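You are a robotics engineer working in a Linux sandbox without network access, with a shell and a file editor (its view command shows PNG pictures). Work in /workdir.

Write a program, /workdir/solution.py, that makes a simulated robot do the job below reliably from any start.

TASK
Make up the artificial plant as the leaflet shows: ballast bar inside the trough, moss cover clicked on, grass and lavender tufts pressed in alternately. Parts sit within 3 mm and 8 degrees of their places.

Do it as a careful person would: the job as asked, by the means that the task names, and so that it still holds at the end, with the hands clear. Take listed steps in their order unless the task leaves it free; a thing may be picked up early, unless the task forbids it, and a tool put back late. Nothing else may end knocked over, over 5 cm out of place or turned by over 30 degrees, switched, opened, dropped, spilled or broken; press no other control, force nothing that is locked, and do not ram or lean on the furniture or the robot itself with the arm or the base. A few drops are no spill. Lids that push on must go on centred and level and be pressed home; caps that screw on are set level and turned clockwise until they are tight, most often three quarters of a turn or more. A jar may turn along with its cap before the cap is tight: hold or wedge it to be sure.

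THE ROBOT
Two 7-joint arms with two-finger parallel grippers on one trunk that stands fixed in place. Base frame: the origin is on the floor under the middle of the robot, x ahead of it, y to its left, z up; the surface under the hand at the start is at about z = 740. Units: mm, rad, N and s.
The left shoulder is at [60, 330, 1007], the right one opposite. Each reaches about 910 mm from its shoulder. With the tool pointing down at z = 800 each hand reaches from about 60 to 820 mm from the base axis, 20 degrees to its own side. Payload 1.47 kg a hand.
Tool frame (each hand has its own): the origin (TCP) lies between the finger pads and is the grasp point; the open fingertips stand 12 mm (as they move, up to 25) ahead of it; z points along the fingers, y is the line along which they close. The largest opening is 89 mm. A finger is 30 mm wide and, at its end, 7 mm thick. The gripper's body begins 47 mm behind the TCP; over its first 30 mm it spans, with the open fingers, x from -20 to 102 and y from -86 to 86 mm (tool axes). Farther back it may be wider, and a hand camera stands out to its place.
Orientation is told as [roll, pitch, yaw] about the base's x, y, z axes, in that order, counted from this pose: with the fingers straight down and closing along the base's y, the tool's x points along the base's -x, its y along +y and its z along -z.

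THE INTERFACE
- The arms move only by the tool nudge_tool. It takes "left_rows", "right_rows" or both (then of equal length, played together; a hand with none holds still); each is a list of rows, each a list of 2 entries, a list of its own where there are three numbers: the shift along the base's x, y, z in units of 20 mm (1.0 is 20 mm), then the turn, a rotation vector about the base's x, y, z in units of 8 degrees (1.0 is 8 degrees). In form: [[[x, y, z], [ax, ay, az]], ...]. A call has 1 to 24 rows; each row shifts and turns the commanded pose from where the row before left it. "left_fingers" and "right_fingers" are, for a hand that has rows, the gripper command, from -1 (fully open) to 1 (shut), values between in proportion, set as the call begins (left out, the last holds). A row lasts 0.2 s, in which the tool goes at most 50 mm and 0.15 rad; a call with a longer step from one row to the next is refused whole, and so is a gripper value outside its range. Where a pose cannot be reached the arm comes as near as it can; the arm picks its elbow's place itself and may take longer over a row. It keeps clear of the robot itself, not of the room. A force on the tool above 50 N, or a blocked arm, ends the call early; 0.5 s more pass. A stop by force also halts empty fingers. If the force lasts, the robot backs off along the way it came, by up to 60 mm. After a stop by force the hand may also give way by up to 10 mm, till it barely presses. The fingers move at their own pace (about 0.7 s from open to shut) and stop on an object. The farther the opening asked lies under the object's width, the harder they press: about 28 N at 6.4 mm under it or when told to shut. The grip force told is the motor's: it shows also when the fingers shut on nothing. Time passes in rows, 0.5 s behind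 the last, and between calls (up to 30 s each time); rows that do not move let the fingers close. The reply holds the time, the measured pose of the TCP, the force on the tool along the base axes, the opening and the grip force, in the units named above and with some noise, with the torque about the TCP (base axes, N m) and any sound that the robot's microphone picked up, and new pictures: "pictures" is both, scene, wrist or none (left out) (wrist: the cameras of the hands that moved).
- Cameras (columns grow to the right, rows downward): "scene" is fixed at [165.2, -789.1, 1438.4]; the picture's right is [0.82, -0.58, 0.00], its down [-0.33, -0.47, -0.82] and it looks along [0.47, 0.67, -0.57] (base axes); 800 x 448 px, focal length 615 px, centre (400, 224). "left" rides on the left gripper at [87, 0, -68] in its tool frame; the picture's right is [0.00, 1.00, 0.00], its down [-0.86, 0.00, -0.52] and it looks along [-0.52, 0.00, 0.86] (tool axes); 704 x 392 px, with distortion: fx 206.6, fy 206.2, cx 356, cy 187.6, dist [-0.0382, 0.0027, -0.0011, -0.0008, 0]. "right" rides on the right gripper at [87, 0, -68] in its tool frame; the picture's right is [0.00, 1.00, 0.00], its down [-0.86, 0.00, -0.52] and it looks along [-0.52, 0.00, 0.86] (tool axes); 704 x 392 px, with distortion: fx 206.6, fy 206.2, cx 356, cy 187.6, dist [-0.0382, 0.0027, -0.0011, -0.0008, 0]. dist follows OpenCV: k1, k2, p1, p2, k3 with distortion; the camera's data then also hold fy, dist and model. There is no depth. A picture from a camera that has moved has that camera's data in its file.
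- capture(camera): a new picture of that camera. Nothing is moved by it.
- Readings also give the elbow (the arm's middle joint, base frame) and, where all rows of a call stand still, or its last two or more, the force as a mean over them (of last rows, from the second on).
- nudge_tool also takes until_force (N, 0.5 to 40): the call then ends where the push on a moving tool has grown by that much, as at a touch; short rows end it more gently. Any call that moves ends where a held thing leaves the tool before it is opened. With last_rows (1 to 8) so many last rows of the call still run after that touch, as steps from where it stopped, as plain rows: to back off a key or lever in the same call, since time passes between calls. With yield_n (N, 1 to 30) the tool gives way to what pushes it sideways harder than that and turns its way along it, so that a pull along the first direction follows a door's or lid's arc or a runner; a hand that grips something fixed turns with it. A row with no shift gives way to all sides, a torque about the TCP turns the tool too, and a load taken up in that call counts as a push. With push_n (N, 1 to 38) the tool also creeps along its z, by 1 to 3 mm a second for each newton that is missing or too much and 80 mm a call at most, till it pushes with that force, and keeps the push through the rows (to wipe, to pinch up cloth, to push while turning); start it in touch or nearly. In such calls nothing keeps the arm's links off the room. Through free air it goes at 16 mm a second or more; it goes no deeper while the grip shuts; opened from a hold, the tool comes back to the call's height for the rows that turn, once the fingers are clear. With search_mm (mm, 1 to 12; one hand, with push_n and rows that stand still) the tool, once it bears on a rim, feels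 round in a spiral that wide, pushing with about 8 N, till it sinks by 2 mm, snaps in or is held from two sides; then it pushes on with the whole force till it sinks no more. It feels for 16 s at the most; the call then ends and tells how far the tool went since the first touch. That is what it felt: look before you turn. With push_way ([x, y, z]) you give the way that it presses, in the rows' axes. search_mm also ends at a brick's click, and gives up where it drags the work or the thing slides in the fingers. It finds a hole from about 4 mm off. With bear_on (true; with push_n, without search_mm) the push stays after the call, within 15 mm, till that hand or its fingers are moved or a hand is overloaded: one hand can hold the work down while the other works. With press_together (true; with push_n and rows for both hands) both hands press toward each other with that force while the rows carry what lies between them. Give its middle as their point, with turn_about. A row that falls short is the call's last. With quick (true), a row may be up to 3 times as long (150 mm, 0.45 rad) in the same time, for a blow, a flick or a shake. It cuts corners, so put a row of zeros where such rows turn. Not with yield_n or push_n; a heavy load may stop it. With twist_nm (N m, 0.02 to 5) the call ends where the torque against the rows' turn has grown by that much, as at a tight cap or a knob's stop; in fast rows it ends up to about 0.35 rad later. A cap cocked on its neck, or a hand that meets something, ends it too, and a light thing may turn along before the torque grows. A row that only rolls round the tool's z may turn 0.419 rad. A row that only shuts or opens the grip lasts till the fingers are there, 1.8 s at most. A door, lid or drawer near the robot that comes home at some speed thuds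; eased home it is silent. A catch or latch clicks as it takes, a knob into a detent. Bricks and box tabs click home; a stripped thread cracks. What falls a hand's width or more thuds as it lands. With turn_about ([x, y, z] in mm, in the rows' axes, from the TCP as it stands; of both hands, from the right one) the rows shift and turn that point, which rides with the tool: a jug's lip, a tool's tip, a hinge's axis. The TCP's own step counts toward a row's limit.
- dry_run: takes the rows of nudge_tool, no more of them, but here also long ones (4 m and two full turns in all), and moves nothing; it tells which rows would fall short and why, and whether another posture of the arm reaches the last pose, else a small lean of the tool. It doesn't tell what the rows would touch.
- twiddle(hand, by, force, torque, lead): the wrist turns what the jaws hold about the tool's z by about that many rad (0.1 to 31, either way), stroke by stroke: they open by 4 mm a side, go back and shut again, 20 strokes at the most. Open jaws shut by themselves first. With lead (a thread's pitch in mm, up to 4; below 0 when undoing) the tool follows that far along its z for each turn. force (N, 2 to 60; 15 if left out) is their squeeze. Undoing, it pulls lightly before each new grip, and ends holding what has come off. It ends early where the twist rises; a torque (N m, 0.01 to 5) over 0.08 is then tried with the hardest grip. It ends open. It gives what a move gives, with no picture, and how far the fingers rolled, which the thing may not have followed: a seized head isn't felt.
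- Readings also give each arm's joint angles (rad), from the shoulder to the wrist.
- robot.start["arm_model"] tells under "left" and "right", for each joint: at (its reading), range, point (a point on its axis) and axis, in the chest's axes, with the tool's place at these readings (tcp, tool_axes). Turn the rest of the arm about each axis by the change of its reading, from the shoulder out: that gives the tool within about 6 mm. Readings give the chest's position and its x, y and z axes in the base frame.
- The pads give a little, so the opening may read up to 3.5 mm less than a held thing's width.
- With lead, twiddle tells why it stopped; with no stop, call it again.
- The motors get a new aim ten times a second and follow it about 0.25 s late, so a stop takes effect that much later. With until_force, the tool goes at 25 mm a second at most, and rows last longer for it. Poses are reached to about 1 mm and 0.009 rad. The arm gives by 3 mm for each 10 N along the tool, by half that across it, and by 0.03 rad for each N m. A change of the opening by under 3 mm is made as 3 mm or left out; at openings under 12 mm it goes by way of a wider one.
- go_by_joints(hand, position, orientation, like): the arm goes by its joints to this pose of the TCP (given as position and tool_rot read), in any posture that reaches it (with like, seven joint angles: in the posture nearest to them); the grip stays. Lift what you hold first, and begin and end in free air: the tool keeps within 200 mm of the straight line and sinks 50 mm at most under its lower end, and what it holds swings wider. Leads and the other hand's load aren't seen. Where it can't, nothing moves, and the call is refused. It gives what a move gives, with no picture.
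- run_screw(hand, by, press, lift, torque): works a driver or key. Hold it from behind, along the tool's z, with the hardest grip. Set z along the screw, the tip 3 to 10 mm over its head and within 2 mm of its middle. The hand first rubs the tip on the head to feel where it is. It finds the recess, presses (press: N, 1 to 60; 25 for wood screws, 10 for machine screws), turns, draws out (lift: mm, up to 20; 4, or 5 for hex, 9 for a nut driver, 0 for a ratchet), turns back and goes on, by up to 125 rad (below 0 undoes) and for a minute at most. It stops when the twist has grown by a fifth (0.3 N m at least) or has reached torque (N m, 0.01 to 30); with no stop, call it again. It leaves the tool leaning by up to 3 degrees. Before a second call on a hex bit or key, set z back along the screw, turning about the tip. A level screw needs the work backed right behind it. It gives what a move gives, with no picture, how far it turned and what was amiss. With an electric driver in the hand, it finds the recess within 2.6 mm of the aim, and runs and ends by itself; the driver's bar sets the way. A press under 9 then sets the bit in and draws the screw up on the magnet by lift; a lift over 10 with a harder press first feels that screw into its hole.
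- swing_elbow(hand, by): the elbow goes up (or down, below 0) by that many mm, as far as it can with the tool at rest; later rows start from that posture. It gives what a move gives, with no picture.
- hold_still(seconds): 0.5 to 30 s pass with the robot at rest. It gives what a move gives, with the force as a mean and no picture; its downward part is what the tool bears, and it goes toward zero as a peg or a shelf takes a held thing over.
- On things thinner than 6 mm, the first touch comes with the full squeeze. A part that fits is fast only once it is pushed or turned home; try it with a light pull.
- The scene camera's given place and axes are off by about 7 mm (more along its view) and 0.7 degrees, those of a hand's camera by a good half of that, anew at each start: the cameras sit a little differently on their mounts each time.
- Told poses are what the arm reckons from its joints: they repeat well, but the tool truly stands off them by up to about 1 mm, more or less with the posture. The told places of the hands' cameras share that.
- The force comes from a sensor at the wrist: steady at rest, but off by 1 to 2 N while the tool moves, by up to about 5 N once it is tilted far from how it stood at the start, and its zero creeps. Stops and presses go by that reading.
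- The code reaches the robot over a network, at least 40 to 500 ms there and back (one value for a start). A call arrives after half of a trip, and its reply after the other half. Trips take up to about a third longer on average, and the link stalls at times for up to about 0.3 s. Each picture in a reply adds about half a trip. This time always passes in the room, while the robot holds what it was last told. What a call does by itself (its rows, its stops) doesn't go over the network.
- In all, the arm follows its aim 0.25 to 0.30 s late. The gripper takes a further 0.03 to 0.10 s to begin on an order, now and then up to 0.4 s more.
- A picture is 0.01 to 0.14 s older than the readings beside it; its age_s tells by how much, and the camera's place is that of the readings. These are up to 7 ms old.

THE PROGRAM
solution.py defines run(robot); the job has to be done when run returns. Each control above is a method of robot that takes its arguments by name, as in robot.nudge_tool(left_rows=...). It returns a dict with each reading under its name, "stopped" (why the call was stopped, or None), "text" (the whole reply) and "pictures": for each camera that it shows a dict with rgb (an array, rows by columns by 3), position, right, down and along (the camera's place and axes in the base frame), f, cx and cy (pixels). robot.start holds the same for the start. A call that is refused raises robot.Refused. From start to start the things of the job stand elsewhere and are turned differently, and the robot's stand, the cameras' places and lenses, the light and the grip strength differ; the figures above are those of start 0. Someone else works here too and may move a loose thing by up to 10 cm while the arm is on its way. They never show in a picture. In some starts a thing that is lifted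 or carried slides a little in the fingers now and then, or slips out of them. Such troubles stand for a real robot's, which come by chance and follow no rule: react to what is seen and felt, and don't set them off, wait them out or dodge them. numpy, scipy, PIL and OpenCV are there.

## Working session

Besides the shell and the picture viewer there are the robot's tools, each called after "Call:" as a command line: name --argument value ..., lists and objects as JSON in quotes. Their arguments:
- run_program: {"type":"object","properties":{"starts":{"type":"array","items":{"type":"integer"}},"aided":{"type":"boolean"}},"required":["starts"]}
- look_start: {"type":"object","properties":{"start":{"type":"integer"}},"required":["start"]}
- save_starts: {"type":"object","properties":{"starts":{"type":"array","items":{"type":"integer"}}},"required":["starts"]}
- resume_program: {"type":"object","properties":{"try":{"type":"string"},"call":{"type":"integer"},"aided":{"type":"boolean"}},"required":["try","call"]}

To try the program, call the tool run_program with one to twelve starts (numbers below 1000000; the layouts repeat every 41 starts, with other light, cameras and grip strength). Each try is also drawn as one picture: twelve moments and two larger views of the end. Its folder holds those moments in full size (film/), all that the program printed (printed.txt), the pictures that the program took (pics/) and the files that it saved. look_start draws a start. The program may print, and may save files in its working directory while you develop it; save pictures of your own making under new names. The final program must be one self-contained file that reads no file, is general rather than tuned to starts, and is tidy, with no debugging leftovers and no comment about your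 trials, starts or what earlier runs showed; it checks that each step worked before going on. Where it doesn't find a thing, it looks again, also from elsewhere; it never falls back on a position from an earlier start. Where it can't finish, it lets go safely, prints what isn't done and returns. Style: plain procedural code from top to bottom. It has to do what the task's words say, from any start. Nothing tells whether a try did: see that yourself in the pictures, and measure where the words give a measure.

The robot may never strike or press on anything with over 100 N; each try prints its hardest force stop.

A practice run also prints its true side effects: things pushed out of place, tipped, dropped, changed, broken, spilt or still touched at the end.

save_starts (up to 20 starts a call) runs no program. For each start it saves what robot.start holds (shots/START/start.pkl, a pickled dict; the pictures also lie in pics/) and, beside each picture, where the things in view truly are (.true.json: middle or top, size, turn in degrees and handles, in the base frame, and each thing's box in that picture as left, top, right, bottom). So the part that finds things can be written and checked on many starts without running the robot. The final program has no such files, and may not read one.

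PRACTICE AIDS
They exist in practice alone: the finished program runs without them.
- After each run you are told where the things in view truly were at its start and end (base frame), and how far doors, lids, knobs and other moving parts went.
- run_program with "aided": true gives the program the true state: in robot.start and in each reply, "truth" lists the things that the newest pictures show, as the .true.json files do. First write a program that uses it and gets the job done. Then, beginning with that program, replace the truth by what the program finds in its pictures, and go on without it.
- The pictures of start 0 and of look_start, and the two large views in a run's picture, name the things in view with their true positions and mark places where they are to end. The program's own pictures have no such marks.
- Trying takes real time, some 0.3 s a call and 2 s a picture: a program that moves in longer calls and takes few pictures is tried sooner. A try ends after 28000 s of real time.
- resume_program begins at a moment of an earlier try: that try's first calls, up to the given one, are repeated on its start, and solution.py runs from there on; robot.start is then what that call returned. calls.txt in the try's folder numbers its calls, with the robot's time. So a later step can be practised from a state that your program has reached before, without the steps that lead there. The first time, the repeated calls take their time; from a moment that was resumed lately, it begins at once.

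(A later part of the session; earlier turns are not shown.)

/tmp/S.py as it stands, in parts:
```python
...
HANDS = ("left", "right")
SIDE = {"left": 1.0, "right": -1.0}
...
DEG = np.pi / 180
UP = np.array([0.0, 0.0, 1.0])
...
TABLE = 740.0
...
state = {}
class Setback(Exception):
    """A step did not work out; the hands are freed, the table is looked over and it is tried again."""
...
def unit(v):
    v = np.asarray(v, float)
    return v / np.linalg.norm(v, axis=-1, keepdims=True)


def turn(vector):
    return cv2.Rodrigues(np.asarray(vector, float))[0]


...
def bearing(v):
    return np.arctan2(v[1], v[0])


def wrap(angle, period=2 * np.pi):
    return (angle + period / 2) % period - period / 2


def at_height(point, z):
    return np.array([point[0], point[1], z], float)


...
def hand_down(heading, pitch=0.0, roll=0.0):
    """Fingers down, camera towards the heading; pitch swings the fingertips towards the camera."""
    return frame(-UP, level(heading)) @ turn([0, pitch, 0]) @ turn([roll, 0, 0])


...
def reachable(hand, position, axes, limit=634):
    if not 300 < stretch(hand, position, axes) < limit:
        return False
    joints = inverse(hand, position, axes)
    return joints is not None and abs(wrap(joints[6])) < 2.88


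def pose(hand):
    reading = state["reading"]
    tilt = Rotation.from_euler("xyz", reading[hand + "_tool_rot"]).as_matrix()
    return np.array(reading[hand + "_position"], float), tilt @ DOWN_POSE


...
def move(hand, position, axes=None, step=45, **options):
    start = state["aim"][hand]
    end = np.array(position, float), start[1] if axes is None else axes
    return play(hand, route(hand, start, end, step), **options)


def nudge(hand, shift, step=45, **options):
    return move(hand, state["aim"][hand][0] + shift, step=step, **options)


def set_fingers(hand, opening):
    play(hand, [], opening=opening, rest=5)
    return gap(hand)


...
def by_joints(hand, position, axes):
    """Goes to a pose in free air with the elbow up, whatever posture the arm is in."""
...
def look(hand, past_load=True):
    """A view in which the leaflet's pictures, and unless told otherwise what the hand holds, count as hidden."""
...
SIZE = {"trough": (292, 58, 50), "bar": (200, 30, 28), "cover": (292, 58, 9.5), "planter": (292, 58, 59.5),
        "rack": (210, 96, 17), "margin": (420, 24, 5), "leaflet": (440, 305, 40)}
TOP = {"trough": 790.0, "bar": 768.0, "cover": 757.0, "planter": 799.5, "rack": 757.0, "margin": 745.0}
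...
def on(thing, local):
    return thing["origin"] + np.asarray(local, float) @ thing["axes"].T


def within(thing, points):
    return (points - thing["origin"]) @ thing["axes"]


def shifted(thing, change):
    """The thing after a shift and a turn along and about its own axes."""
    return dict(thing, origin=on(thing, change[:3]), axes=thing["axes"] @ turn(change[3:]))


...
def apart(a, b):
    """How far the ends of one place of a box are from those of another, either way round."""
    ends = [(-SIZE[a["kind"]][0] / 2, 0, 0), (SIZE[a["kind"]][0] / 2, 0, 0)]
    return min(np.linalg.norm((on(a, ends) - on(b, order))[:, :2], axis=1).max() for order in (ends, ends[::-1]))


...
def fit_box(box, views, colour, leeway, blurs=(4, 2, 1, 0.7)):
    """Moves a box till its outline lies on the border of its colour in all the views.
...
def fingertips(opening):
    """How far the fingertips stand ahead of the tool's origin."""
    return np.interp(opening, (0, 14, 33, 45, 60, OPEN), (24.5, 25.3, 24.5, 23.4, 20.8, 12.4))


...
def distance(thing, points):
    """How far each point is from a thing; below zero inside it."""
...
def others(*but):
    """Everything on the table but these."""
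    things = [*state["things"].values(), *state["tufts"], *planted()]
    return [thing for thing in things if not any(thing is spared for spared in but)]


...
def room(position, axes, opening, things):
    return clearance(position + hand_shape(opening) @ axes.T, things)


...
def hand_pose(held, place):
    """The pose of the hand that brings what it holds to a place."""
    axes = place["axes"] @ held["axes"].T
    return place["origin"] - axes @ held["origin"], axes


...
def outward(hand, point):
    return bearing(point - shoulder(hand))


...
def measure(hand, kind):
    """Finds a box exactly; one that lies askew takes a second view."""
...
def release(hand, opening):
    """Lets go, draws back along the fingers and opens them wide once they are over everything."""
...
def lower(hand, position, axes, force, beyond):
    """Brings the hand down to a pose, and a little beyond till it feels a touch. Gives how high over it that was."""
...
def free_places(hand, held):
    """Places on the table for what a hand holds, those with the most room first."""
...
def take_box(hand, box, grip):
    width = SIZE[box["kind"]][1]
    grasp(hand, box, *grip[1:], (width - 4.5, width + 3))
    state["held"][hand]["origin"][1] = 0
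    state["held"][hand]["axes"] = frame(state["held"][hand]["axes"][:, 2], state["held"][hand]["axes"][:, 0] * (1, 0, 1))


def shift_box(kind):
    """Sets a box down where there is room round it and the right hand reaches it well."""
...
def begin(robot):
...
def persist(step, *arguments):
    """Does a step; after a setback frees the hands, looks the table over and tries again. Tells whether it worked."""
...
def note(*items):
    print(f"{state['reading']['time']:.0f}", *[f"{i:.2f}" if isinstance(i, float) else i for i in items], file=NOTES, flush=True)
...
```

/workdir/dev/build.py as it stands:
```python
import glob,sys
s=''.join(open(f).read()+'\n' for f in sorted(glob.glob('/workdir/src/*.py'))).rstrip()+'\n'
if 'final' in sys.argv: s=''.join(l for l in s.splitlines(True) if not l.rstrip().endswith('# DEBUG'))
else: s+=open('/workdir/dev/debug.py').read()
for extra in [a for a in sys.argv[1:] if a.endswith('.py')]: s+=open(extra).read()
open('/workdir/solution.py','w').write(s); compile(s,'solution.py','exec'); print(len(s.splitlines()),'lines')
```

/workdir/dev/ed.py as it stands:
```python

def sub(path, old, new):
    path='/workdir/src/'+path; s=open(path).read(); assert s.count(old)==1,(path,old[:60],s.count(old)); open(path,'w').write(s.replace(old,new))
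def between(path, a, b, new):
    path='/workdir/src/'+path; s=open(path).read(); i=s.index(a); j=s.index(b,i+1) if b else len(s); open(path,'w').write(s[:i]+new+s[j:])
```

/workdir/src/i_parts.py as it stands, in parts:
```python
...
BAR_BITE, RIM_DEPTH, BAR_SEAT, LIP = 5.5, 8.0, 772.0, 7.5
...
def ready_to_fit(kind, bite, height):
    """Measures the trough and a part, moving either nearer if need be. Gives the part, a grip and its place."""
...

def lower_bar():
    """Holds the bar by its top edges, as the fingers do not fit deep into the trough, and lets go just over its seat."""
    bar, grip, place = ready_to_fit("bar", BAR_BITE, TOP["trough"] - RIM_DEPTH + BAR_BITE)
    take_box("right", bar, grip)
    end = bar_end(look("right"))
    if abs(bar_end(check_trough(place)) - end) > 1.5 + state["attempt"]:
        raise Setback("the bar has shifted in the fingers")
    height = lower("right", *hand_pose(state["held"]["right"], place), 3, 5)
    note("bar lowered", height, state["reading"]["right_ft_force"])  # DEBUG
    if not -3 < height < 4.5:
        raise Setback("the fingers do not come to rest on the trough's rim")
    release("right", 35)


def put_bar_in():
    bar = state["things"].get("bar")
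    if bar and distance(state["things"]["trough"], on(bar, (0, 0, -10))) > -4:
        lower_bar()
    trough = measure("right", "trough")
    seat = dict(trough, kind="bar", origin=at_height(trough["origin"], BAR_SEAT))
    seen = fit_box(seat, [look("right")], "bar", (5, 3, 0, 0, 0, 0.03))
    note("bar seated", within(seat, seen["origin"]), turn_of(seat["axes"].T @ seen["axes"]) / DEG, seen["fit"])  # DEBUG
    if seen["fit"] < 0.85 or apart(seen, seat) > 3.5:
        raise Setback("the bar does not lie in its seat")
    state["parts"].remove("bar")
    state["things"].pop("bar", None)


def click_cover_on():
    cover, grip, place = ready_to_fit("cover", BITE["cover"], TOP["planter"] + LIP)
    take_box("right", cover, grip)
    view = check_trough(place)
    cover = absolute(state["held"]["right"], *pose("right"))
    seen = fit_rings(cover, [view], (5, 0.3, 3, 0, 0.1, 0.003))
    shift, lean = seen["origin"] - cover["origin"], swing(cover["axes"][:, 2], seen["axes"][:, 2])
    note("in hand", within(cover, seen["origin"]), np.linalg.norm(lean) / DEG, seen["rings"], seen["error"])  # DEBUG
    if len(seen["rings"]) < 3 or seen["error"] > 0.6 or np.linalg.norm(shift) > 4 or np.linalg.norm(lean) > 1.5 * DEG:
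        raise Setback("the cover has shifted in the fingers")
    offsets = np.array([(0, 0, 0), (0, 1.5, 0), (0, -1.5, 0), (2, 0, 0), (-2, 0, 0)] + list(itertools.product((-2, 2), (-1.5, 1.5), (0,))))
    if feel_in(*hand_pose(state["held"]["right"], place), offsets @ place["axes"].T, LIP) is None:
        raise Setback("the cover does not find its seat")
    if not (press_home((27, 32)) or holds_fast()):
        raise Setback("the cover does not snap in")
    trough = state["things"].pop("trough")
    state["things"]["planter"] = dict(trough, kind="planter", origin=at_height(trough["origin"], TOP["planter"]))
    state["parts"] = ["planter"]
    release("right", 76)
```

```bash
cd /workdir && for d in runs/03[38]_*; do echo -n "$(grep -h 'bar end' $d/notes.txt | awk '{printf "%s ", $4}') | "; done; echo
python3 - <<'EOF'
import sys; sys.path.insert(0,'dev')
from ed import *
sub('i_parts.py','''def lower_bar():''','''def tip_bar_over():
    """Stands the bar on one edge, past its balance, and draws the fingers out so that it settles on its next side."""
    held = state["held"]["right"]
    for (_, spot, axes), side in itertools.product(free_places("right", held), (-1, 1)):
        tipped = axes @ turn([side * 52 * DEG, 0, 0])
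        position, spin = hand_pose(held, {"origin": at_height(spot, TABLE + 20) + 15 * tipped[:, 2], "axes": tipped})
        away = 20 * unit(at_height(-spin[:, 2], 0))
        if room(position + away, spin, 40, others()) > 20 and all(
                reachable("right", position + shift, spin, 620) for shift in (0, away + 130 * UP)):
            if lower("right", position, spin, 2, 3) > 5:
                raise Setback("something is in the way of the bar")
            state["held"]["right"] = None
            set_fingers("right", 35)
            nudge("right", away, step=3)
            release("right", 35)
            return


def lower_bar():''')
sub('i_parts.py','''    take_box("right", bar, grip)
    end = bar_end''','''    take_box("right", bar, grip)
    if state["held"]["right"]["width"] < SIZE["bar"][1] - 1:
        tip_bar_over()
        raise Setback("the bar lay on its narrow side")
    end = bar_end''')
EOF
cat > dev/x_tip.py <<'EOF'

def run(robot):
    begin(robot)
    for hand in HANDS:
        by_joints(hand, np.array([400, 260 * SIDE[hand], 1030.0]), hand_down(0.0, 12 * DEG))
    persist(survey); persist(calibrate, "right", "cover")
    def force_tip():
        bar, grip, place = ready_to_fit("bar", BAR_BITE, TOP["trough"] - RIM_DEPTH + BAR_BITE)
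        take_box("right", bar, grip)
        print("width before", state["held"]["right"]["width"])
        tip_bar_over()
        state["setback"] = True
    persist(force_tip)
    print(persist(put_bar_in))
    persist(free_hands)
    print([l for l in open("notes.txt") if "grasp" in l or "seated" in l])
EOF
python3 dev/build.py dev/x_tip.py
```

```text
-0.75 0.00  | -0.25 -0.50  | -0.62 -0.62 -0.75  | -1.12 -0.62  | -0.38 -0.50  | 0.00 -0.12  | -0.62 -0.62  | -0.38 -0.50  | -0.38 -0.12  | -0.38 -0.75  | 0.00 0.25  | -6.50 5.50 -0.38 0.12  | -0.62 -1.75  | -0.75 -0.62  | -0.62 -0.50  | -0.12 0.50  | -0.75 -0.38 0.38  | -0.62 -0.88  | -0.25 -0.62  | -0.25 0.62  | -0.50 -0.12  | -1.00 -0.50  | -0.38 -0.62  | -0.88 -1.00  | 
2004 lines
```

Call:
run_program --starts '[175,177,182,184]'

```text
start 175: the program ran to its end; ended at 276 s after 148 calls; force stops 0; side effects: none; picture: runs/039_start175/film.png
truly, at the start (base frame, mm): plant trough middle [477.0, 91.0, 765.0], turned 168.0 degrees; ballast bar middle [564.0, -327.0, 754.0], turned -172.0 degrees; moss cover middle [529.0, -200.0, 748.0], turned -178.0 degrees; grass tuft middle [702.0, 140.0, 753.0], turned 68.0 degrees; lavender tuft middle [630.0, -38.0, 753.0], turned -38.0 degrees; grass tuft middle [727.0, 311.0, 760.0], turned 96.0 degrees; lavender tuft middle [586.0, 260.0, 763.0], turned -98.0 degrees; grass tuft middle [470.0, -36.0, 753.0], turned -107.0 degrees; lavender tuft middle [477.0, 382.0, 753.0], turned 110.0 degrees; grass tuft middle [392.0, 176.0, 753.0], turned 89.0 degrees; tuft rack middle [660.0, 321.0, 748.0], turned -104.0 degrees
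truly, at the end (base frame, mm): plant trough middle [477.0, 90.0, 765.0], turned 167.0 degrees; ballast bar middle [477.0, 91.0, 758.0], turned -13.0 degrees; moss cover middle [529.0, -200.0, 748.0], turned -178.0 degrees; grass tuft middle [702.0, 140.0, 753.0], turned 68.0 degrees; lavender tuft middle [630.0, -38.0, 753.0], turned -38.0 degrees; grass tuft middle [727.0, 311.0, 760.0], turned 96.0 degrees; lavender tuft middle [586.0, 260.0, 763.0], turned -98.0 degrees; grass tuft middle [470.0, -36.0, 753.0], turned -107.0 degrees; lavender tuft middle [477.0, 382.0, 753.0], turned 110.0 degrees; grass tuft middle [392.0, 176.0, 753.0], turned 89.0 degrees; tuft rack middle [660.0, 321.0, 748.0], turned -104.0 degrees
width before 30.0
Setback: the bar lay on its narrow side.
True
['72 grasp right bar 30.00 [ 0.7   0.06 -0.63]\n', '153 grasp right bar 27.90 [0.35 0.54 0.47]\n', '229 grasp right bar 30.00 [ 0.72 -0.02 -0.63]\n', '261 bar seated [ 0.4  -0.11  0.  ] [ 0.    0.   -0.04] 1.00\n']

start 177: the program ran to its end; ended at 238 s after 149 calls; force stops 0; side effects: none; picture: runs/039_start177/film.png
truly, at the start (base frame, mm): plant trough middle [610.0, -80.0, 765.0], turned -90.0 degrees; ballast bar middle [680.0, -451.0, 754.0], turned 174.0 degrees; moss cover middle [546.0, -345.0, 748.0], turned 180.0 degrees; grass tuft middle [421.0, 275.0, 753.0], turned 153.0 degrees; lavender tuft middle [723.0, 17.0, 753.0], turned 74.0 degrees; grass tuft middle [401.0, 10.0, 753.0], turned -172.0 degrees; lavender tuft middle [717.0, -109.0, 753.0], turned 17.0 degrees; grass tuft middle [657.0, 164.0, 753.0], turned 52.0 degrees; lavender tuft middle [536.0, 33.0, 753.0], turned 5.0 degrees; grass tuft middle [410.0, 92.0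, 761.0], turned -79.0 degrees; tuft rack middle [475.0, 110.0, 748.0], turned -92.0 degrees
truly, at the end (base frame, mm): plant trough middle [610.0, -80.0, 765.0], turned -90.0 degrees; ballast bar middle [609.0, -79.0, 758.0], turned -90.0 degrees; moss cover middle [546.0, -345.0, 748.0], turned 180.0 degrees; grass tuft middle [421.0, 275.0, 753.0], turned 153.0 degrees; lavender tuft middle [723.0, 17.0, 753.0], turned 74.0 degrees; grass tuft middle [401.0, 10.0, 753.0], turned -172.0 degrees; lavender tuft middle [717.0, -109.0, 753.0], turned 17.0 degrees; grass tuft middle [657.0, 164.0, 753.0], turned 52.0 degrees; lavender tuft middle [536.0, 33.0, 753.0], turned 5.0 degrees; grass tuft middle [410.0, 92.0, 761.0], turned -79.0 degrees
width before 30.0
Setback: the bar lay on its narrow side.
True
['60 grasp right bar 30.00 [ 0.2   0.54 -0.43]\n', '133 grasp right bar 28.10 [ 0.1   0.08 -1.13]\n', '201 grasp right bar 30.00 [ 0.31  0.42 -0.23]\n', '225 bar seated [1.35 0.52 0.  ] [ 0.    0.   -0.03] 1.00\n']

start 182: the program ran to its end; ended at 327 s after 201 calls; force stops 0; side effects: none; picture: runs/039_start182/film.png
truly, at the start (base frame, mm): plant trough middle [681.0, 178.0, 765.0], turned -89.0 degrees; ballast bar middle [715.0, -411.0, 754.0], turned 129.0 degrees; moss cover middle [453.0, -35.0, 748.0], turned 16.0 degrees; grass tuft middle [351.0, 121.0, 753.0], turned -84.0 degrees; lavender tuft middle [576.0, 223.0, 790.0], turned 137.0 degrees; grass tuft middle [427.0, 91.0, 753.0], turned 173.0 degrees; lavender tuft middle [696.0, -132.0, 753.0], turned -15.0 degrees; grass tuft middle [362.0, 216.0, 753.0], turned 32.0 degrees; lavender tuft middle [520.0, 310.0, 762.0], turned 172.0 degrees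; grass tuft middle [480.0, 207.0, 753.0], turned -5.0 degrees; tuft rack middle [550.0, 195.0, 748.0], turned -90.0 degrees; leaflet middle [849.0, -53.0, 873.0], turned -87.0 degrees
truly, at the end (base frame, mm): plant trough middle [480.0, -220.0, 765.0], turned 0.0 degrees; ballast bar middle [479.0, -220.0, 758.0], turned 179.0 degrees; moss cover middle [453.0, -35.0, 748.0], turned 16.0 degrees; grass tuft middle [351.0, 121.0, 753.0], turned -84.0 degrees; lavender tuft middle [576.0, 223.0, 790.0], turned 137.0 degrees; grass tuft middle [427.0, 91.0, 753.0], turned 173.0 degrees; lavender tuft middle [696.0, -132.0, 753.0], turned -15.0 degrees; grass tuft middle [362.0, 216.0, 753.0], turned 32.0 degrees; lavender tuft middle [520.0, 310.0, 762.0], turned 172.0 degrees; grass tuft middle [480.0, 207.0, 753.0], turned -5.0 degrees; tuft rack middle [550.0, 195.0, 748.0], turned -90.0 degrees
width before 30.0
Setback: the bar lay on its narrow side.
Setback: the fingers did not shut on the bar.
True
['61 grasp left trough 58.00 [ 0.39  0.21 -0.35]\n', '105 grasp right bar 30.00 [ 0.64 -0.07 -0.43]\n', '176 grasp right bar 28.00 [0.34 0.44 0.07]\n', '240 grasp right bar 19.60 [ 0.04 -0.63  3.47]\n', '294 grasp right bar 30.00 [-0.25 -0.39 -0.33]\n', '315 bar seated [0.9  0.21 0.  ] [ 0.    0.   -0.28] 1.00\n']

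start 184: the program ran to its end; ended at 278 s after 174 calls; force stops 0; side effects: none; picture: runs/039_start184/film.png
truly, at the start (base frame, mm): plant trough middle [406.0, -121.0, 765.0], turned -150.0 degrees; ballast bar middle [424.0, -526.0, 754.0], turned 51.0 degrees; moss cover middle [535.0, -271.0, 748.0], turned -179.0 degrees; grass tuft middle [713.0, -5.0, 753.0], turned 11.0 degrees; lavender tuft middle [635.0, -19.0, 753.0], turned -23.0 degrees; grass tuft middle [396.0, 75.0, 753.0], turned -134.0 degrees; lavender tuft middle [651.0, -157.0, 753.0], turned -98.0 degrees; grass tuft middle [747.0, 165.0, 753.0], turned 5.0 degrees; lavender tuft middle [342.0, 223.0, 753.0], turned -98.0 degrees; grass tuft middle [471.0, 54.0, 753.0], turned 0.0 degrees; tuft rack middle [550.0, 145.0, 748.0], turned -90.0 degrees
truly, at the end (base frame, mm): plant trough middle [405.0, -120.0, 765.0], turned -150.0 degrees; ballast bar middle [405.0, -120.0, 758.0], turned 30.0 degrees; moss cover middle [535.0, -271.0, 748.0], turned -179.0 degrees; grass tuft middle [713.0, -5.0, 753.0], turned 11.0 degrees; lavender tuft middle [635.0, -19.0, 753.0], turned -23.0 degrees; grass tuft middle [396.0, 75.0, 753.0], turned -134.0 degrees; lavender tuft middle [651.0, -157.0, 753.0], turned -98.0 degrees; grass tuft middle [747.0, 165.0, 753.0], turned 5.0 degrees; lavender tuft middle [342.0, 223.0, 753.0], turned -98.0 degrees; grass tuft middle [471.0, 54.0, 753.0], turned 0.0 degrees; tuft rack middle [550.0, 145.0, 748.0], turned -90.0 degrees
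Setback: the trough is not where it was.
width before 30.1
Setback: the bar lay on its narrow side.
True
['105 grasp right bar 30.10 [-0.04  0.47 -0.53]\n', '173 grasp right bar 28.00 [-0.28  0.54  0.17]\n', '244 grasp right bar 30.10 [-0.3  -0.14  0.07]\n', '266 bar seated [-0.37 -0.26  0.  ] [ 0.    0.   -0.37] 1.00\n']
```

```bash
cd /workdir && grep -B6 -A2 "bar 19.60" runs/039_start182/notes.txt | cut -c1-200; grep -h -B1 "grasp [a-z]* bar \(19\|20\)" runs/0[23]*/notes.txt | cut -c1-200; grep -h -A1 " touch " runs/03[1238]*/notes.txt | cut -c1-100 | head -40; awk '$2>228 && $2<243' runs/039_start182/calls.txt | cut -c1-160
```

```text
218 survey <leaflet [820.5 -49.2 871.7] h93.0> <bar [ 651.3 -491.5  768. ] h150.8> <cover [454.5 -32.5 757. ] h15.8> <trough [ 481.4 -220.4  790. ] h179.6> <rack [551.4 197.7 757. ] h90.3> <g [428.5  
218 STEP put_bar_in () 1
224 box <trough [ 480.1 -220.1  790. ] h179.4> 1.00
224 measure right <trough [ 480.1 -220.1  790. ] h179.4> 1.00 1.61 None None
228 box <bar [ 653.4 -490.8  768. ] h150.4> 1.00
228 measure right <bar [ 653.4 -490.8  768. ] h150.4> 1.00 2.76 None None
240 grasp right bar 19.60 [ 0.04 -0.63  3.47]
242 Setback: the fingers did not shut on the bar
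274 box <bar [ 629.1 -432.   768. ] h153.2> 1.00
45 measure right <bar [ 773.2 -420.6  768. ] h177.6> 1.00 6.48 None None
55 grasp right bar 20.00 [-0.33  0.12 -0.23]
--
100 measure right <bar [ 713.9 -412.8  768. ] h129.0> 1.00 3.07 None None
111 grasp right bar 19.90 [-0.25  0.25  0.17]
--
228 measure right <bar [ 653.4 -490.8  768. ] h150.4> 1.00 2.76 None None
240 grasp right bar 19.60 [ 0.04 -0.63  3.47]
835 touch [2.95 0.42 8.48]
835 Setback: something is in the way of the fingers at the grass
--
1274 touch [ 1.52  0.22 11.69]
1274 Setback: something is in the way of the fingers at the grass
137 229.1 s nudge_tool
138 231.1 s nudge_tool
139 235.2 s nudge_tool
140 237.5 s nudge_tool
141 239.5 s nudge_tool
142 242.1 s nudge_tool
```

```bash
cd /workdir && cat > dev/x_off.py <<'EOF'

def run(robot):
    begin(robot)
    for hand in HANDS:
        by_joints(hand, np.array([400, 260 * SIDE[hand], 1030.0]), hand_down(0.0, 12 * DEG))
    persist(survey); persist(calibrate, "right", "cover")
    x, y = state["things"]["trough"]["origin"][:2]
    key = min(OFFS, key=lambda k: np.hypot(k[0] - x, k[1] - y))
    def force_off():
        bar, grip, place = ready_to_fit("bar", BAR_BITE, TOP["trough"] - RIM_DEPTH + BAR_BITE)
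        take_box("right", bar, grip)
        place = shifted(place, np.array([OFFS[key], 0, 0, 0, 0, 0]))
        print(OFFS[key], lower("right", *hand_pose(state["held"]["right"], place), 3, 5))
        release("right", 35)
    persist(force_off)
    if RECOVER:
        print(persist(put_bar_in))
    trough = measure("right", "trough")
    r = robot.capture(camera="right")
    print([(t["name"], t["centre"], t["yaw"], t["tilt"], t["foot_top_z"]) for t in r.get("truth", []) if "bar" in t["name"] or "trough" in t["name"]])
    print([l for l in open("notes.txt") if "seated" in l or "push" in l])
OFFS = {(477, 91): 4, (610, -80): -7, (601, -91): 15, (531, -96): -28}
RECOVER = False
EOF
python3 dev/build.py dev/x_off.py
```

```text
2011 lines
```

Call:
run_program --starts '[175,177,176,181]' --aided true

```text
start 175: the program ran to its end; ended at 98 s after 51 calls; force stops 0; side effects: none; picture: runs/040_start175/film.png
truly, at the start (base frame, mm): plant trough middle [477.0, 91.0, 765.0], turned 168.0 degrees; ballast bar middle [564.0, -327.0, 754.0], turned -172.0 degrees; moss cover middle [529.0, -200.0, 748.0], turned -178.0 degrees; grass tuft middle [702.0, 140.0, 753.0], turned 68.0 degrees; lavender tuft middle [630.0, -38.0, 753.0], turned -38.0 degrees; grass tuft middle [727.0, 311.0, 760.0], turned 96.0 degrees; lavender tuft middle [586.0, 260.0, 763.0], turned -98.0 degrees; grass tuft middle [470.0, -36.0, 753.0], turned -107.0 degrees; lavender tuft middle [477.0, 382.0, 753.0], turned 110.0 degrees; grass tuft middle [392.0, 176.0, 753.0], turned 89.0 degrees; tuft rack middle [660.0, 321.0, 748.0], turned -104.0 degrees
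truly, at the end (base frame, mm): plant trough middle [477.0, 91.0, 765.0], turned 168.0 degrees; ballast bar middle [471.0, 91.0, 762.0], turned -12.0 degrees; moss cover middle [529.0, -200.0, 748.0], turned -178.0 degrees; grass tuft middle [702.0, 140.0, 753.0], turned 68.0 degrees; lavender tuft middle [630.0, -38.0, 753.0], turned -38.0 degrees; grass tuft middle [727.0, 311.0, 760.0], turned 96.0 degrees; lavender tuft middle [586.0, 260.0, 763.0], turned -98.0 degrees; grass tuft middle [470.0, -36.0, 753.0], turned -107.0 degrees; lavender tuft middle [477.0, 382.0, 753.0], turned 110.0 degrees; grass tuft middle [392.0, 176.0, 753.0], turned 89.0 degrees; tuft rack middle [660.0, 321.0, 748.0], turned -104.0 degrees
4 0.49988025931179436
[('plant trough', [477.0, 91.0, 765.0], 168.0, 0, [740.0, 790.0]), ('ballast bar', [471.0, 91.0, 762.0], -12.0, 2, [744.0, 780.0])]
[]

start 177: the program ran to its end; ended at 80 s after 50 calls; force stops 0; side effects: none; picture: runs/040_start177/film.png
truly, at the start (base frame, mm): plant trough middle [610.0, -80.0, 765.0], turned -90.0 degrees; ballast bar middle [680.0, -451.0, 754.0], turned 174.0 degrees; moss cover middle [546.0, -345.0, 748.0], turned 180.0 degrees; grass tuft middle [421.0, 275.0, 753.0], turned 153.0 degrees; lavender tuft middle [723.0, 17.0, 753.0], turned 74.0 degrees; grass tuft middle [401.0, 10.0, 753.0], turned -172.0 degrees; lavender tuft middle [717.0, -109.0, 753.0], turned 17.0 degrees; grass tuft middle [657.0, 164.0, 753.0], turned 52.0 degrees; lavender tuft middle [536.0, 33.0, 753.0], turned 5.0 degrees; grass tuft middle [410.0, 92.0, 761.0], turned -79.0 degrees; tuft rack middle [475.0, 110.0, 748.0], turned -92.0 degrees
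truly, at the end (base frame, mm): plant trough middle [609.0, -80.0, 765.0], turned -90.0 degrees; ballast bar middle [609.0, -89.0, 762.0], turned 89.0 degrees; moss cover middle [546.0, -345.0, 748.0], turned 180.0 degrees; grass tuft middle [421.0, 275.0, 753.0], turned 153.0 degrees; lavender tuft middle [723.0, 17.0, 753.0], turned 74.0 degrees; grass tuft middle [401.0, 10.0, 753.0], turned -172.0 degrees; lavender tuft middle [717.0, -109.0, 753.0], turned 17.0 degrees; grass tuft middle [657.0, 164.0, 753.0], turned 52.0 degrees; lavender tuft middle [536.0, 33.0, 753.0], turned 5.0 degrees; grass tuft middle [410.0, 92.0, 761.0], turned -79.0 degrees; tuft rack middle [475.0, 110.0, 748.0], turned -92.0 degrees; leaflet middle [908.0, -6.0, 873.0], turned -90.0 degrees
-7 0.5983557733881071
[('plant trough', [609.0, -80.0, 765.0], -90.0, 0, [740.0, 790.0]), ('ballast bar', [609.0, -89.0, 762.0], 89.0, 2, [744.0, 780.0])]
[]

start 176: the program ran to its end; ended at 82 s after 50 calls; force stops 0; side effects: none; picture: runs/040_start176/film.png
truly, at the start (base frame, mm): plant trough middle [601.0, -91.0, 765.0], turned -19.0 degrees; ballast bar middle [558.0, -372.0, 754.0], turned -17.0 degrees; moss cover middle [534.0, -276.0, 748.0], turned -1.0 degrees; grass tuft middle [551.0, 110.0, 753.0], turned 115.0 degrees; lavender tuft middle [596.0, 296.0, 760.0], turned 54.0 degrees; grass tuft middle [705.0, 141.0, 753.0], turned -162.0 degrees; lavender tuft middle [419.0, 55.0, 753.0], turned -139.0 degrees; grass tuft middle [728.0, 372.0, 753.0], turned -116.0 degrees; lavender tuft middle [392.0, 216.0, 753.0], turned -159.0 degrees; grass tuft middle [447.0, 329.0, 758.0], turned -95.0 degrees; tuft rack middle [536.0, 267.0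, 748.0], turned -83.0 degrees
truly, at the end (base frame, mm): plant trough middle [601.0, -91.0, 765.0], turned -19.0 degrees; ballast bar middle [587.0, -85.0, 762.0], turned -19.0 degrees; moss cover middle [534.0, -276.0, 748.0], turned -1.0 degrees; grass tuft middle [551.0, 110.0, 753.0], turned 115.0 degrees; lavender tuft middle [596.0, 296.0, 760.0], turned 54.0 degrees; grass tuft middle [705.0, 141.0, 753.0], turned -162.0 degrees; lavender tuft middle [419.0, 55.0, 753.0], turned -139.0 degrees; grass tuft middle [728.0, 372.0, 753.0], turned -116.0 degrees; lavender tuft middle [392.0, 216.0, 753.0], turned -159.0 degrees; grass tuft middle [447.0, 329.0, 758.0], turned -95.0 degrees; leaflet middle [869.0, -30.0, 873.0], turned -90.0 degrees; tuft rack middle [536.0, 267.0, 748.0], turned -83.0 degrees
15 0.8999999999999773
[('plant trough', [601.0, -91.0, 765.0], -19.0, 0, [740.0, 790.0]), ('ballast bar', [587.0, -85.0, 762.0], -19.0, 2, [744.0, 780.0])]
[]

start 181: the program ran to its end; ended at 84 s after 50 calls; force stops 0; side effects: none; picture: runs/040_start181/film.png
truly, at the start (base frame, mm): plant trough middle [531.0, -96.0, 765.0], turned -10.0 degrees; ballast bar middle [645.0, -397.0, 754.0], turned 40.0 degrees; moss cover middle [507.0, -210.0, 748.0], turned -175.0 degrees; grass tuft middle [504.0, 303.0, 753.0], turned 111.0 degrees; lavender tuft middle [759.0, 209.0, 753.0], turned -83.0 degrees; grass tuft middle [682.0, 10.0, 753.0], turned -103.0 degrees; lavender tuft middle [322.0, 77.0, 753.0], turned 115.0 degrees; grass tuft middle [672.0, 86.0, 753.0], turned 73.0 degrees; lavender tuft middle [342.0, 134.0, 753.0], turned 148.0 degrees; grass tuft middle [669.0, 186.0, 753.0], turned -169.0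 degrees; tuft rack middle [550.0, 145.0, 748.0], turned -90.0 degrees
truly, at the end (base frame, mm): plant trough middle [530.0, -96.0, 765.0], turned -10.0 degrees; ballast bar middle [505.0, -92.0, 762.0], turned -10.0 degrees; moss cover middle [507.0, -210.0, 748.0], turned -175.0 degrees; grass tuft middle [504.0, 303.0, 753.0], turned 111.0 degrees; lavender tuft middle [759.0, 209.0, 753.0], turned -83.0 degrees; grass tuft middle [682.0, 10.0, 753.0], turned -103.0 degrees; lavender tuft middle [322.0, 77.0, 753.0], turned 115.0 degrees; grass tuft middle [672.0, 86.0, 753.0], turned 73.0 degrees; lavender tuft middle [342.0, 134.0, 753.0], turned 148.0 degrees; grass tuft middle [669.0, 186.0, 753.0], turned -169.0 degrees; tuft rack middle [550.0, 145.0, 748.0], turned -90.0 degrees; leaflet middle [854.0, -124.0, 873.0], turned -89.0 degrees
truly, parts that move: light switch rocker turns from -7 (shut) to 7 (open) degrees: 7 at the start, 7 to 7 on the way, 7 at the end
-28 0.5
[('plant trough', [530.0, -96.0, 765.0], -10.0, 0, [740.0, 790.0]), ('ballast bar', [505.0, -92.0, 762.0], -10.0, 3, [744.0, 781.0])]
[]
```

```bash
cd /workdir && python3 - <<'EOF'
import sys; sys.path.insert(0,'dev')
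from ed import *
between('i_parts.py','def put_bar_in():','def click_cover_on():','''def bar_in_trough():
    """The bar's seat in the trough, and where along the trough the bar is seen."""
    trough = measure("right", "trough")
    seat, view = dict(trough, kind="bar", origin=at_height(trough["origin"], BAR_SEAT)), look("right")
    guesses = [seat] + [shifted(seat, (side * run, 0, 4, 0, -0.04 * side, 0)) for side in (-1, 1) for run in (10, 22, 34)]
    fits = [fit_box(guess, [view], "bar", (5, 3, 0, 0, 0, 0.03)) for guess in guesses]
    note("bar seated", *[(within(seat, seen["origin"]), round(seen["fit"], 2)) for seen in fits])  # DEBUG
    return seat, fits[0] if fits[0]["fit"] > 0.85 else max(fits, key=lambda seen: seen["fit"])


def push_bar_home(seat, side):
    """Slides a bar whose end lies on a rib of its seat along the trough, with the shut fingertips."""
    first, last = (on(seat, (side * run, 0, fingertips(0) + z)) for run, z in ((128, 3), (108, -5)))
    heading = outward("right", first)
    axes = hand_down(heading + wrap(bearing(seat["axes"][:, 1]) - heading, np.pi))
    if not reachable("right", first + 40 * UP, axes) or room(first, axes, 0, others(state["things"]["trough"])) < 0:
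        shift_box("trough")
        return
    set_fingers("right", 0)
    on_top = lower("right", first, axes, 4, 0) > 2
    move("right", at_height(last, pose("right")[0][2]) if on_top else last, step=2, until_force=8)
    note("push", on_top, within(seat, pose("right")[0]), state["reading"]["right_ft_force"])  # DEBUG
    release("right", 0)


def put_bar_in():
    bar = state["things"].get("bar")
    if bar and distance(state["things"]["trough"], on(bar, (0, 0, -10))) > -4:
        lower_bar()
    state["things"].pop("bar", None)
    for _ in range(4):
        seat, seen = bar_in_trough()
        off = within(seat, seen["origin"])[0]
        if seen["fit"] > 0.85 and abs(off) < 2.5 and apart(seen, seat) < 4:
            state["parts"].remove("bar")
            return
        if seen["fit"] < 0.6:
            break
        push_bar_home(seat, np.sign(off))
    raise Setback("the bar does not lie in its seat")


''')
EOF
sed -i 's/RECOVER = False/RECOVER = True/' dev/x_off.py && python3 dev/build.py dev/x_off.py
```

```text
2039 lines
```

Call:
run_program --starts '[175,177,176,181]' --aided true

```text
start 175: the program ran to its end; ended at 191 s after 101 calls; force stops 0; side effects: none; picture: runs/041_start175/film.png
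truly, at the start (base frame, mm): plant trough middle [477.0, 91.0, 765.0], turned 168.0 degrees; ballast bar middle [564.0, -327.0, 754.0], turned -172.0 degrees; moss cover middle [529.0, -200.0, 748.0], turned -178.0 degrees; grass tuft middle [702.0, 140.0, 753.0], turned 68.0 degrees; lavender tuft middle [630.0, -38.0, 753.0], turned -38.0 degrees; grass tuft middle [727.0, 311.0, 760.0], turned 96.0 degrees; lavender tuft middle [586.0, 260.0, 763.0], turned -98.0 degrees; grass tuft middle [470.0, -36.0, 753.0], turned -107.0 degrees; lavender tuft middle [477.0, 382.0, 753.0], turned 110.0 degrees; grass tuft middle [392.0, 176.0, 753.0], turned 89.0 degrees; tuft rack middle [660.0, 321.0, 748.0], turned -104.0 degrees
truly, at the end (base frame, mm): plant trough middle [477.0, 91.0, 765.0], turned 168.0 degrees; ballast bar middle [477.0, 91.0, 758.0], turned -12.0 degrees; moss cover middle [529.0, -200.0, 748.0], turned -178.0 degrees; grass tuft middle [702.0, 140.0, 753.0], turned 68.0 degrees; lavender tuft middle [630.0, -38.0, 753.0], turned -38.0 degrees; grass tuft middle [727.0, 311.0, 760.0], turned 96.0 degrees; lavender tuft middle [586.0, 260.0, 763.0], turned -98.0 degrees; grass tuft middle [470.0, -36.0, 753.0], turned -107.0 degrees; lavender tuft middle [477.0, 382.0, 753.0], turned 110.0 degrees; grass tuft middle [392.0, 176.0, 753.0], turned 89.0 degrees; tuft rack middle [660.0, 321.0, 748.0], turned -104.0 degrees
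Setback: something is in the way of the fingers at the bar.
4 0.5006983911607676
True
[('plant trough', [477.0, 91.0, 765.0], 168.0, 0, [740.0, 790.0]), ('ballast bar', [477.0, 91.0, 758.0], -12.0, 0, [744.0, 772.0])]
['161 bar seated (array([5.72, 0.78, 0.  ]), np.float64(1.0)) (array([7.75, 0.81, 3.29]), np.float64(1.0)) (array([7.98, 0.8 , 2.8 ]), np.float64(1.0)) (array([-30.56,   0.69,   3.86]), np.float64(0.55)) (array([5.02, 0.81, 3.8 ]), np.float64(1.0)) (array([18.79,  0.84,  3.87]), np.float64(0.66)) (array([28.82,  0.86,  3.79]), np.float64(0.62))\n', '175 push False [108.72  -0.69  19.4 ] [0.1, 0.0, 0.6]\n', '186 bar seated (array([0.12, 0.52, 0.  ]), np.float64(1.0)) (array([1.86, 0.52, 3.53]), np.float64(1.0)) (array([-17.88,   0.53,   3.83]), np.float64(0.62)) (array([-27.97,   0.48,   3.76]), np.float64(0.59)) (array([0.22, 0.62, 3.61]), np.float64(0.85)) (array([21.  ,  0.5 ,  3.96]), np.float64(0.62)) (array([0.  , 0.46, 2.64]), np.float64(0.85))\n']

start 177: the program ran to its end; ended at 106 s after 68 calls; force stops 0; side effects: none; picture: runs/041_start177/film.png
truly, at the start (base frame, mm): plant trough middle [610.0, -80.0, 765.0], turned -90.0 degrees; ballast bar middle [680.0, -451.0, 754.0], turned 174.0 degrees; moss cover middle [546.0, -345.0, 748.0], turned 180.0 degrees; grass tuft middle [421.0, 275.0, 753.0], turned 153.0 degrees; lavender tuft middle [723.0, 17.0, 753.0], turned 74.0 degrees; grass tuft middle [401.0, 10.0, 753.0], turned -172.0 degrees; lavender tuft middle [717.0, -109.0, 753.0], turned 17.0 degrees; grass tuft middle [657.0, 164.0, 753.0], turned 52.0 degrees; lavender tuft middle [536.0, 33.0, 753.0], turned 5.0 degrees; grass tuft middle [410.0, 92.0, 761.0], turned -79.0 degrees; tuft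 rack middle [475.0, 110.0, 748.0], turned -92.0 degrees
truly, at the end (base frame, mm): plant trough middle [609.0, -80.0, 765.0], turned -90.0 degrees; ballast bar middle [610.0, -79.0, 758.0], turned 90.0 degrees; moss cover middle [546.0, -345.0, 748.0], turned 180.0 degrees; grass tuft middle [421.0, 275.0, 753.0], turned 153.0 degrees; lavender tuft middle [723.0, 17.0, 753.0], turned 74.0 degrees; grass tuft middle [401.0, 10.0, 753.0], turned -172.0 degrees; lavender tuft middle [717.0, -109.0, 753.0], turned 17.0 degrees; grass tuft middle [657.0, 164.0, 753.0], turned 52.0 degrees; lavender tuft middle [536.0, 33.0, 753.0], turned 5.0 degrees; grass tuft middle [410.0, 92.0, 761.0], turned -79.0 degrees; tuft rack middle [475.0, 110.0, 748.0], turned -92.0 degrees; leaflet middle [908.0, -6.0, 873.0], turned -90.0 degrees
-7 0.19962386839983992
True
[('plant trough', [609.0, -80.0, 765.0], -90.0, 0, [740.0, 790.0]), ('ballast bar', [610.0, -79.0, 758.0], 90.0, 0, [744.0, 772.0])]
['82 bar seated (array([-8.09,  0.39,  0.  ]), np.float64(0.85)) (array([-7.98,  0.43,  3.92]), np.float64(1.0)) (array([-8.  ,  0.42,  3.44]), np.float64(1.0)) (array([-29.08,   0.76,   3.8 ]), np.float64(0.62)) (array([4.5 , 0.27, 3.78]), np.float64(0.66)) (array([18.5 ,  0.08,  3.86]), np.float64(0.61)) (array([28.91, -0.11,  3.8 ]), np.float64(0.57))\n', '94 push False [-107.63    0.06   20.2 ] [-0.3, 0.3, 0.4]\n', '104 bar seated (array([ 0.47, -0.46,  0.  ]), np.float64(1.0)) (array([-5.78, -0.39,  3.83]), np.float64(0.66)) (array([-19.85,  -0.37,   3.91]), np.float64(0.61)) (array([-28.16,  -0.34,   3.77]), np.float64(0.59)) (array([-1.17, -0.39,  3.55]), np.float64(1.0)) (array([14.41, -0.54,  3.7 ]), np.float64(0.64)) (array([19.64, -0.37,  3.43]), np.float64(0.62))\n']

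start 176: the program ran to its end; ended at 135 s after 81 calls; force stops 0; side effects: none; picture: runs/041_start176/film.png
truly, at the start (base frame, mm): plant trough middle [601.0, -91.0, 765.0], turned -19.0 degrees; ballast bar middle [558.0, -372.0, 754.0], turned -17.0 degrees; moss cover middle [534.0, -276.0, 748.0], turned -1.0 degrees; grass tuft middle [551.0, 110.0, 753.0], turned 115.0 degrees; lavender tuft middle [596.0, 296.0, 760.0], turned 54.0 degrees; grass tuft middle [705.0, 141.0, 753.0], turned -162.0 degrees; lavender tuft middle [419.0, 55.0, 753.0], turned -139.0 degrees; grass tuft middle [728.0, 372.0, 753.0], turned -116.0 degrees; lavender tuft middle [392.0, 216.0, 753.0], turned -159.0 degrees; grass tuft middle [447.0, 329.0, 758.0], turned -95.0 degrees; tuft rack middle [536.0, 267.0, 748.0], turned -83.0 degrees
truly, at the end (base frame, mm): plant trough middle [601.0, -91.0, 765.0], turned -19.0 degrees; ballast bar middle [601.0, -92.0, 758.0], turned -19.0 degrees; moss cover middle [534.0, -276.0, 748.0], turned -1.0 degrees; grass tuft middle [551.0, 110.0, 753.0], turned 115.0 degrees; lavender tuft middle [596.0, 296.0, 760.0], turned 54.0 degrees; grass tuft middle [705.0, 141.0, 753.0], turned -162.0 degrees; lavender tuft middle [419.0, 55.0, 753.0], turned -139.0 degrees; grass tuft middle [728.0, 372.0, 753.0], turned -116.0 degrees; lavender tuft middle [392.0, 216.0, 753.0], turned -159.0 degrees; grass tuft middle [447.0, 329.0, 758.0], turned -95.0 degrees; leaflet middle [869.0, -30.0, 873.0], turned -90.0 degrees; tuft rack middle [536.0, 267.0, 748.0], turned -83.0 degrees
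15 1.5999717586956876
True
[('plant trough', [601.0, -91.0, 765.0], -19.0, 0, [740.0, 790.0]), ('ballast bar', [601.0, -92.0, 758.0], -19.0, 0, [744.0, 772.0])]
['85 bar seated (array([4.74, 0.44, 0.  ]), np.float64(0.66)) (array([-3.6 ,  0.47,  3.74]), np.float64(0.62)) (array([-13.92,   0.52,   3.68]), np.float64(0.59)) (array([19.7 ,  0.4 ,  1.85]), np.float64(0.85)) (array([13.54,  0.47,  4.14]), np.float64(1.0)) (array([13.59,  0.46,  3.66]), np.float64(1.0)) (array([31.44,  0.38,  3.9 ]), np.float64(0.64))\n', '98 push False [113.45   0.15  24.3 ] [0.8, 0.8, 2.6]\n', '108 bar seated (array([5.68, 0.49, 0.  ]), np.float64(0.85)) (array([-3.25,  0.57,  3.73]), np.float64(0.66)) (array([-18.36,   0.66,   3.85]), np.float64(0.61)) (array([-31.47,   0.73,   3.9 ]), np.float64(0.55)) (array([5.47, 0.56, 3.82]), np.float64(1.0)) (array([19.61,  0.48,  3.9 ]), np.float64(0.66)) (array([30.32,  0.41,  3.85]), np.float64(0.62))\n', '121 push False [108.18   0.06  19.1 ] [-0.2, -0.2, 0.7]\n', '132 bar seated (array([0.03, 0.6 , 0.  ]), np.float64(1.0)) (array([1.72, 0.62, 3.53]), np.float64(1.0)) (array([-17.23,   0.61,   3.81]), np.float64(0.62)) (array([-27.77,   0.62,   3.75]), np.float64(0.59)) (array([0.01, 0.64, 3.6 ]), np.float64(0.85)) (array([-0.08,  0.61,  3.12]), np.float64(0.85)) (array([24.92,  0.64,  3.64]), np.float64(0.61))\n']

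start 181: the program crashed; ended at 685 s after 403 calls; force stops 0; side effects: none; picture: runs/041_start181/film.png
truly, at the start (base frame, mm): plant trough middle [531.0, -96.0, 765.0], turned -10.0 degrees; ballast bar middle [645.0, -397.0, 754.0], turned 40.0 degrees; moss cover middle [507.0, -210.0, 748.0], turned -175.0 degrees; grass tuft middle [504.0, 303.0, 753.0], turned 111.0 degrees; lavender tuft middle [759.0, 209.0, 753.0], turned -83.0 degrees; grass tuft middle [682.0, 10.0, 753.0], turned -103.0 degrees; lavender tuft middle [322.0, 77.0, 753.0], turned 115.0 degrees; grass tuft middle [672.0, 86.0, 753.0], turned 73.0 degrees; lavender tuft middle [342.0, 134.0, 753.0], turned 148.0 degrees; grass tuft middle [669.0, 186.0, 753.0], turned -169.0 degrees; tuft rack middle [550.0, 145.0, 748.0], turned -90.0 degrees
truly, at the end (base frame, mm): plant trough middle [530.0, -97.0, 765.0], turned -10.0 degrees; ballast bar middle [506.0, -94.0, 762.0], turned -9.0 degrees; moss cover middle [507.0, -210.0, 748.0], turned -175.0 degrees; lavender tuft middle [759.0, 209.0, 753.0], turned -83.0 degrees; grass tuft middle [682.0, 10.0, 753.0], turned -103.0 degrees; lavender tuft middle [322.0, 77.0, 753.0], turned 115.0 degrees; grass tuft middle [672.0, 86.0, 753.0], turned 73.0 degrees; lavender tuft middle [342.0, 134.0, 753.0], turned 148.0 degrees; grass tuft middle [669.0, 186.0, 753.0], turned -169.0 degrees; leaflet middle [854.0, -124.0, 873.0], turned -89.0 degrees; tuft rack middle [550.0, 145.0, 748.0], turned -90.0 degrees
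truly, parts that move: light switch rocker turns from -7 (shut) to 7 (open) degrees: 7 at the start, 7 to 7 on the way, 7 at the end
-28 0.7999999999999545
Setback: the bar does not lie in its seat.
Setback: the bar does not lie in its seat.
Setback: the bar is not where it was.
Setback: the bar does not lie in its seat.
Setback: the bar does not lie in its seat.
Setback: the bar is not where it was.
Setback: the bar is not where it was.
False
Traceback (most recent call last):
  File "solution.py", line 2034, in run
    trough = measure("right", "trough")
  File "solution.py", line 1040, in measure
    views = [look_over(hand, box, aside) for aside in ((110, 0) if askew(box) else (0,))]
             ~~~~~~~~~^^^^^^^^^^^^^^^^^^
  File "solution.py", line 1033, in look_over
    return look_from(hand, eye - axes @ CAMERA, axes)
  File "solution.py", line 984, in look_from
    travel(hand, position, axes)
    ~~~~~~^^^^^^^^^^^^^^^^^^^^^^
  File "solution.py", line 965, in travel
    raise Setback(f"the {hand} hand does not get to where it should be")
<run_path>.Setback: the right hand does not get to where it should be
```

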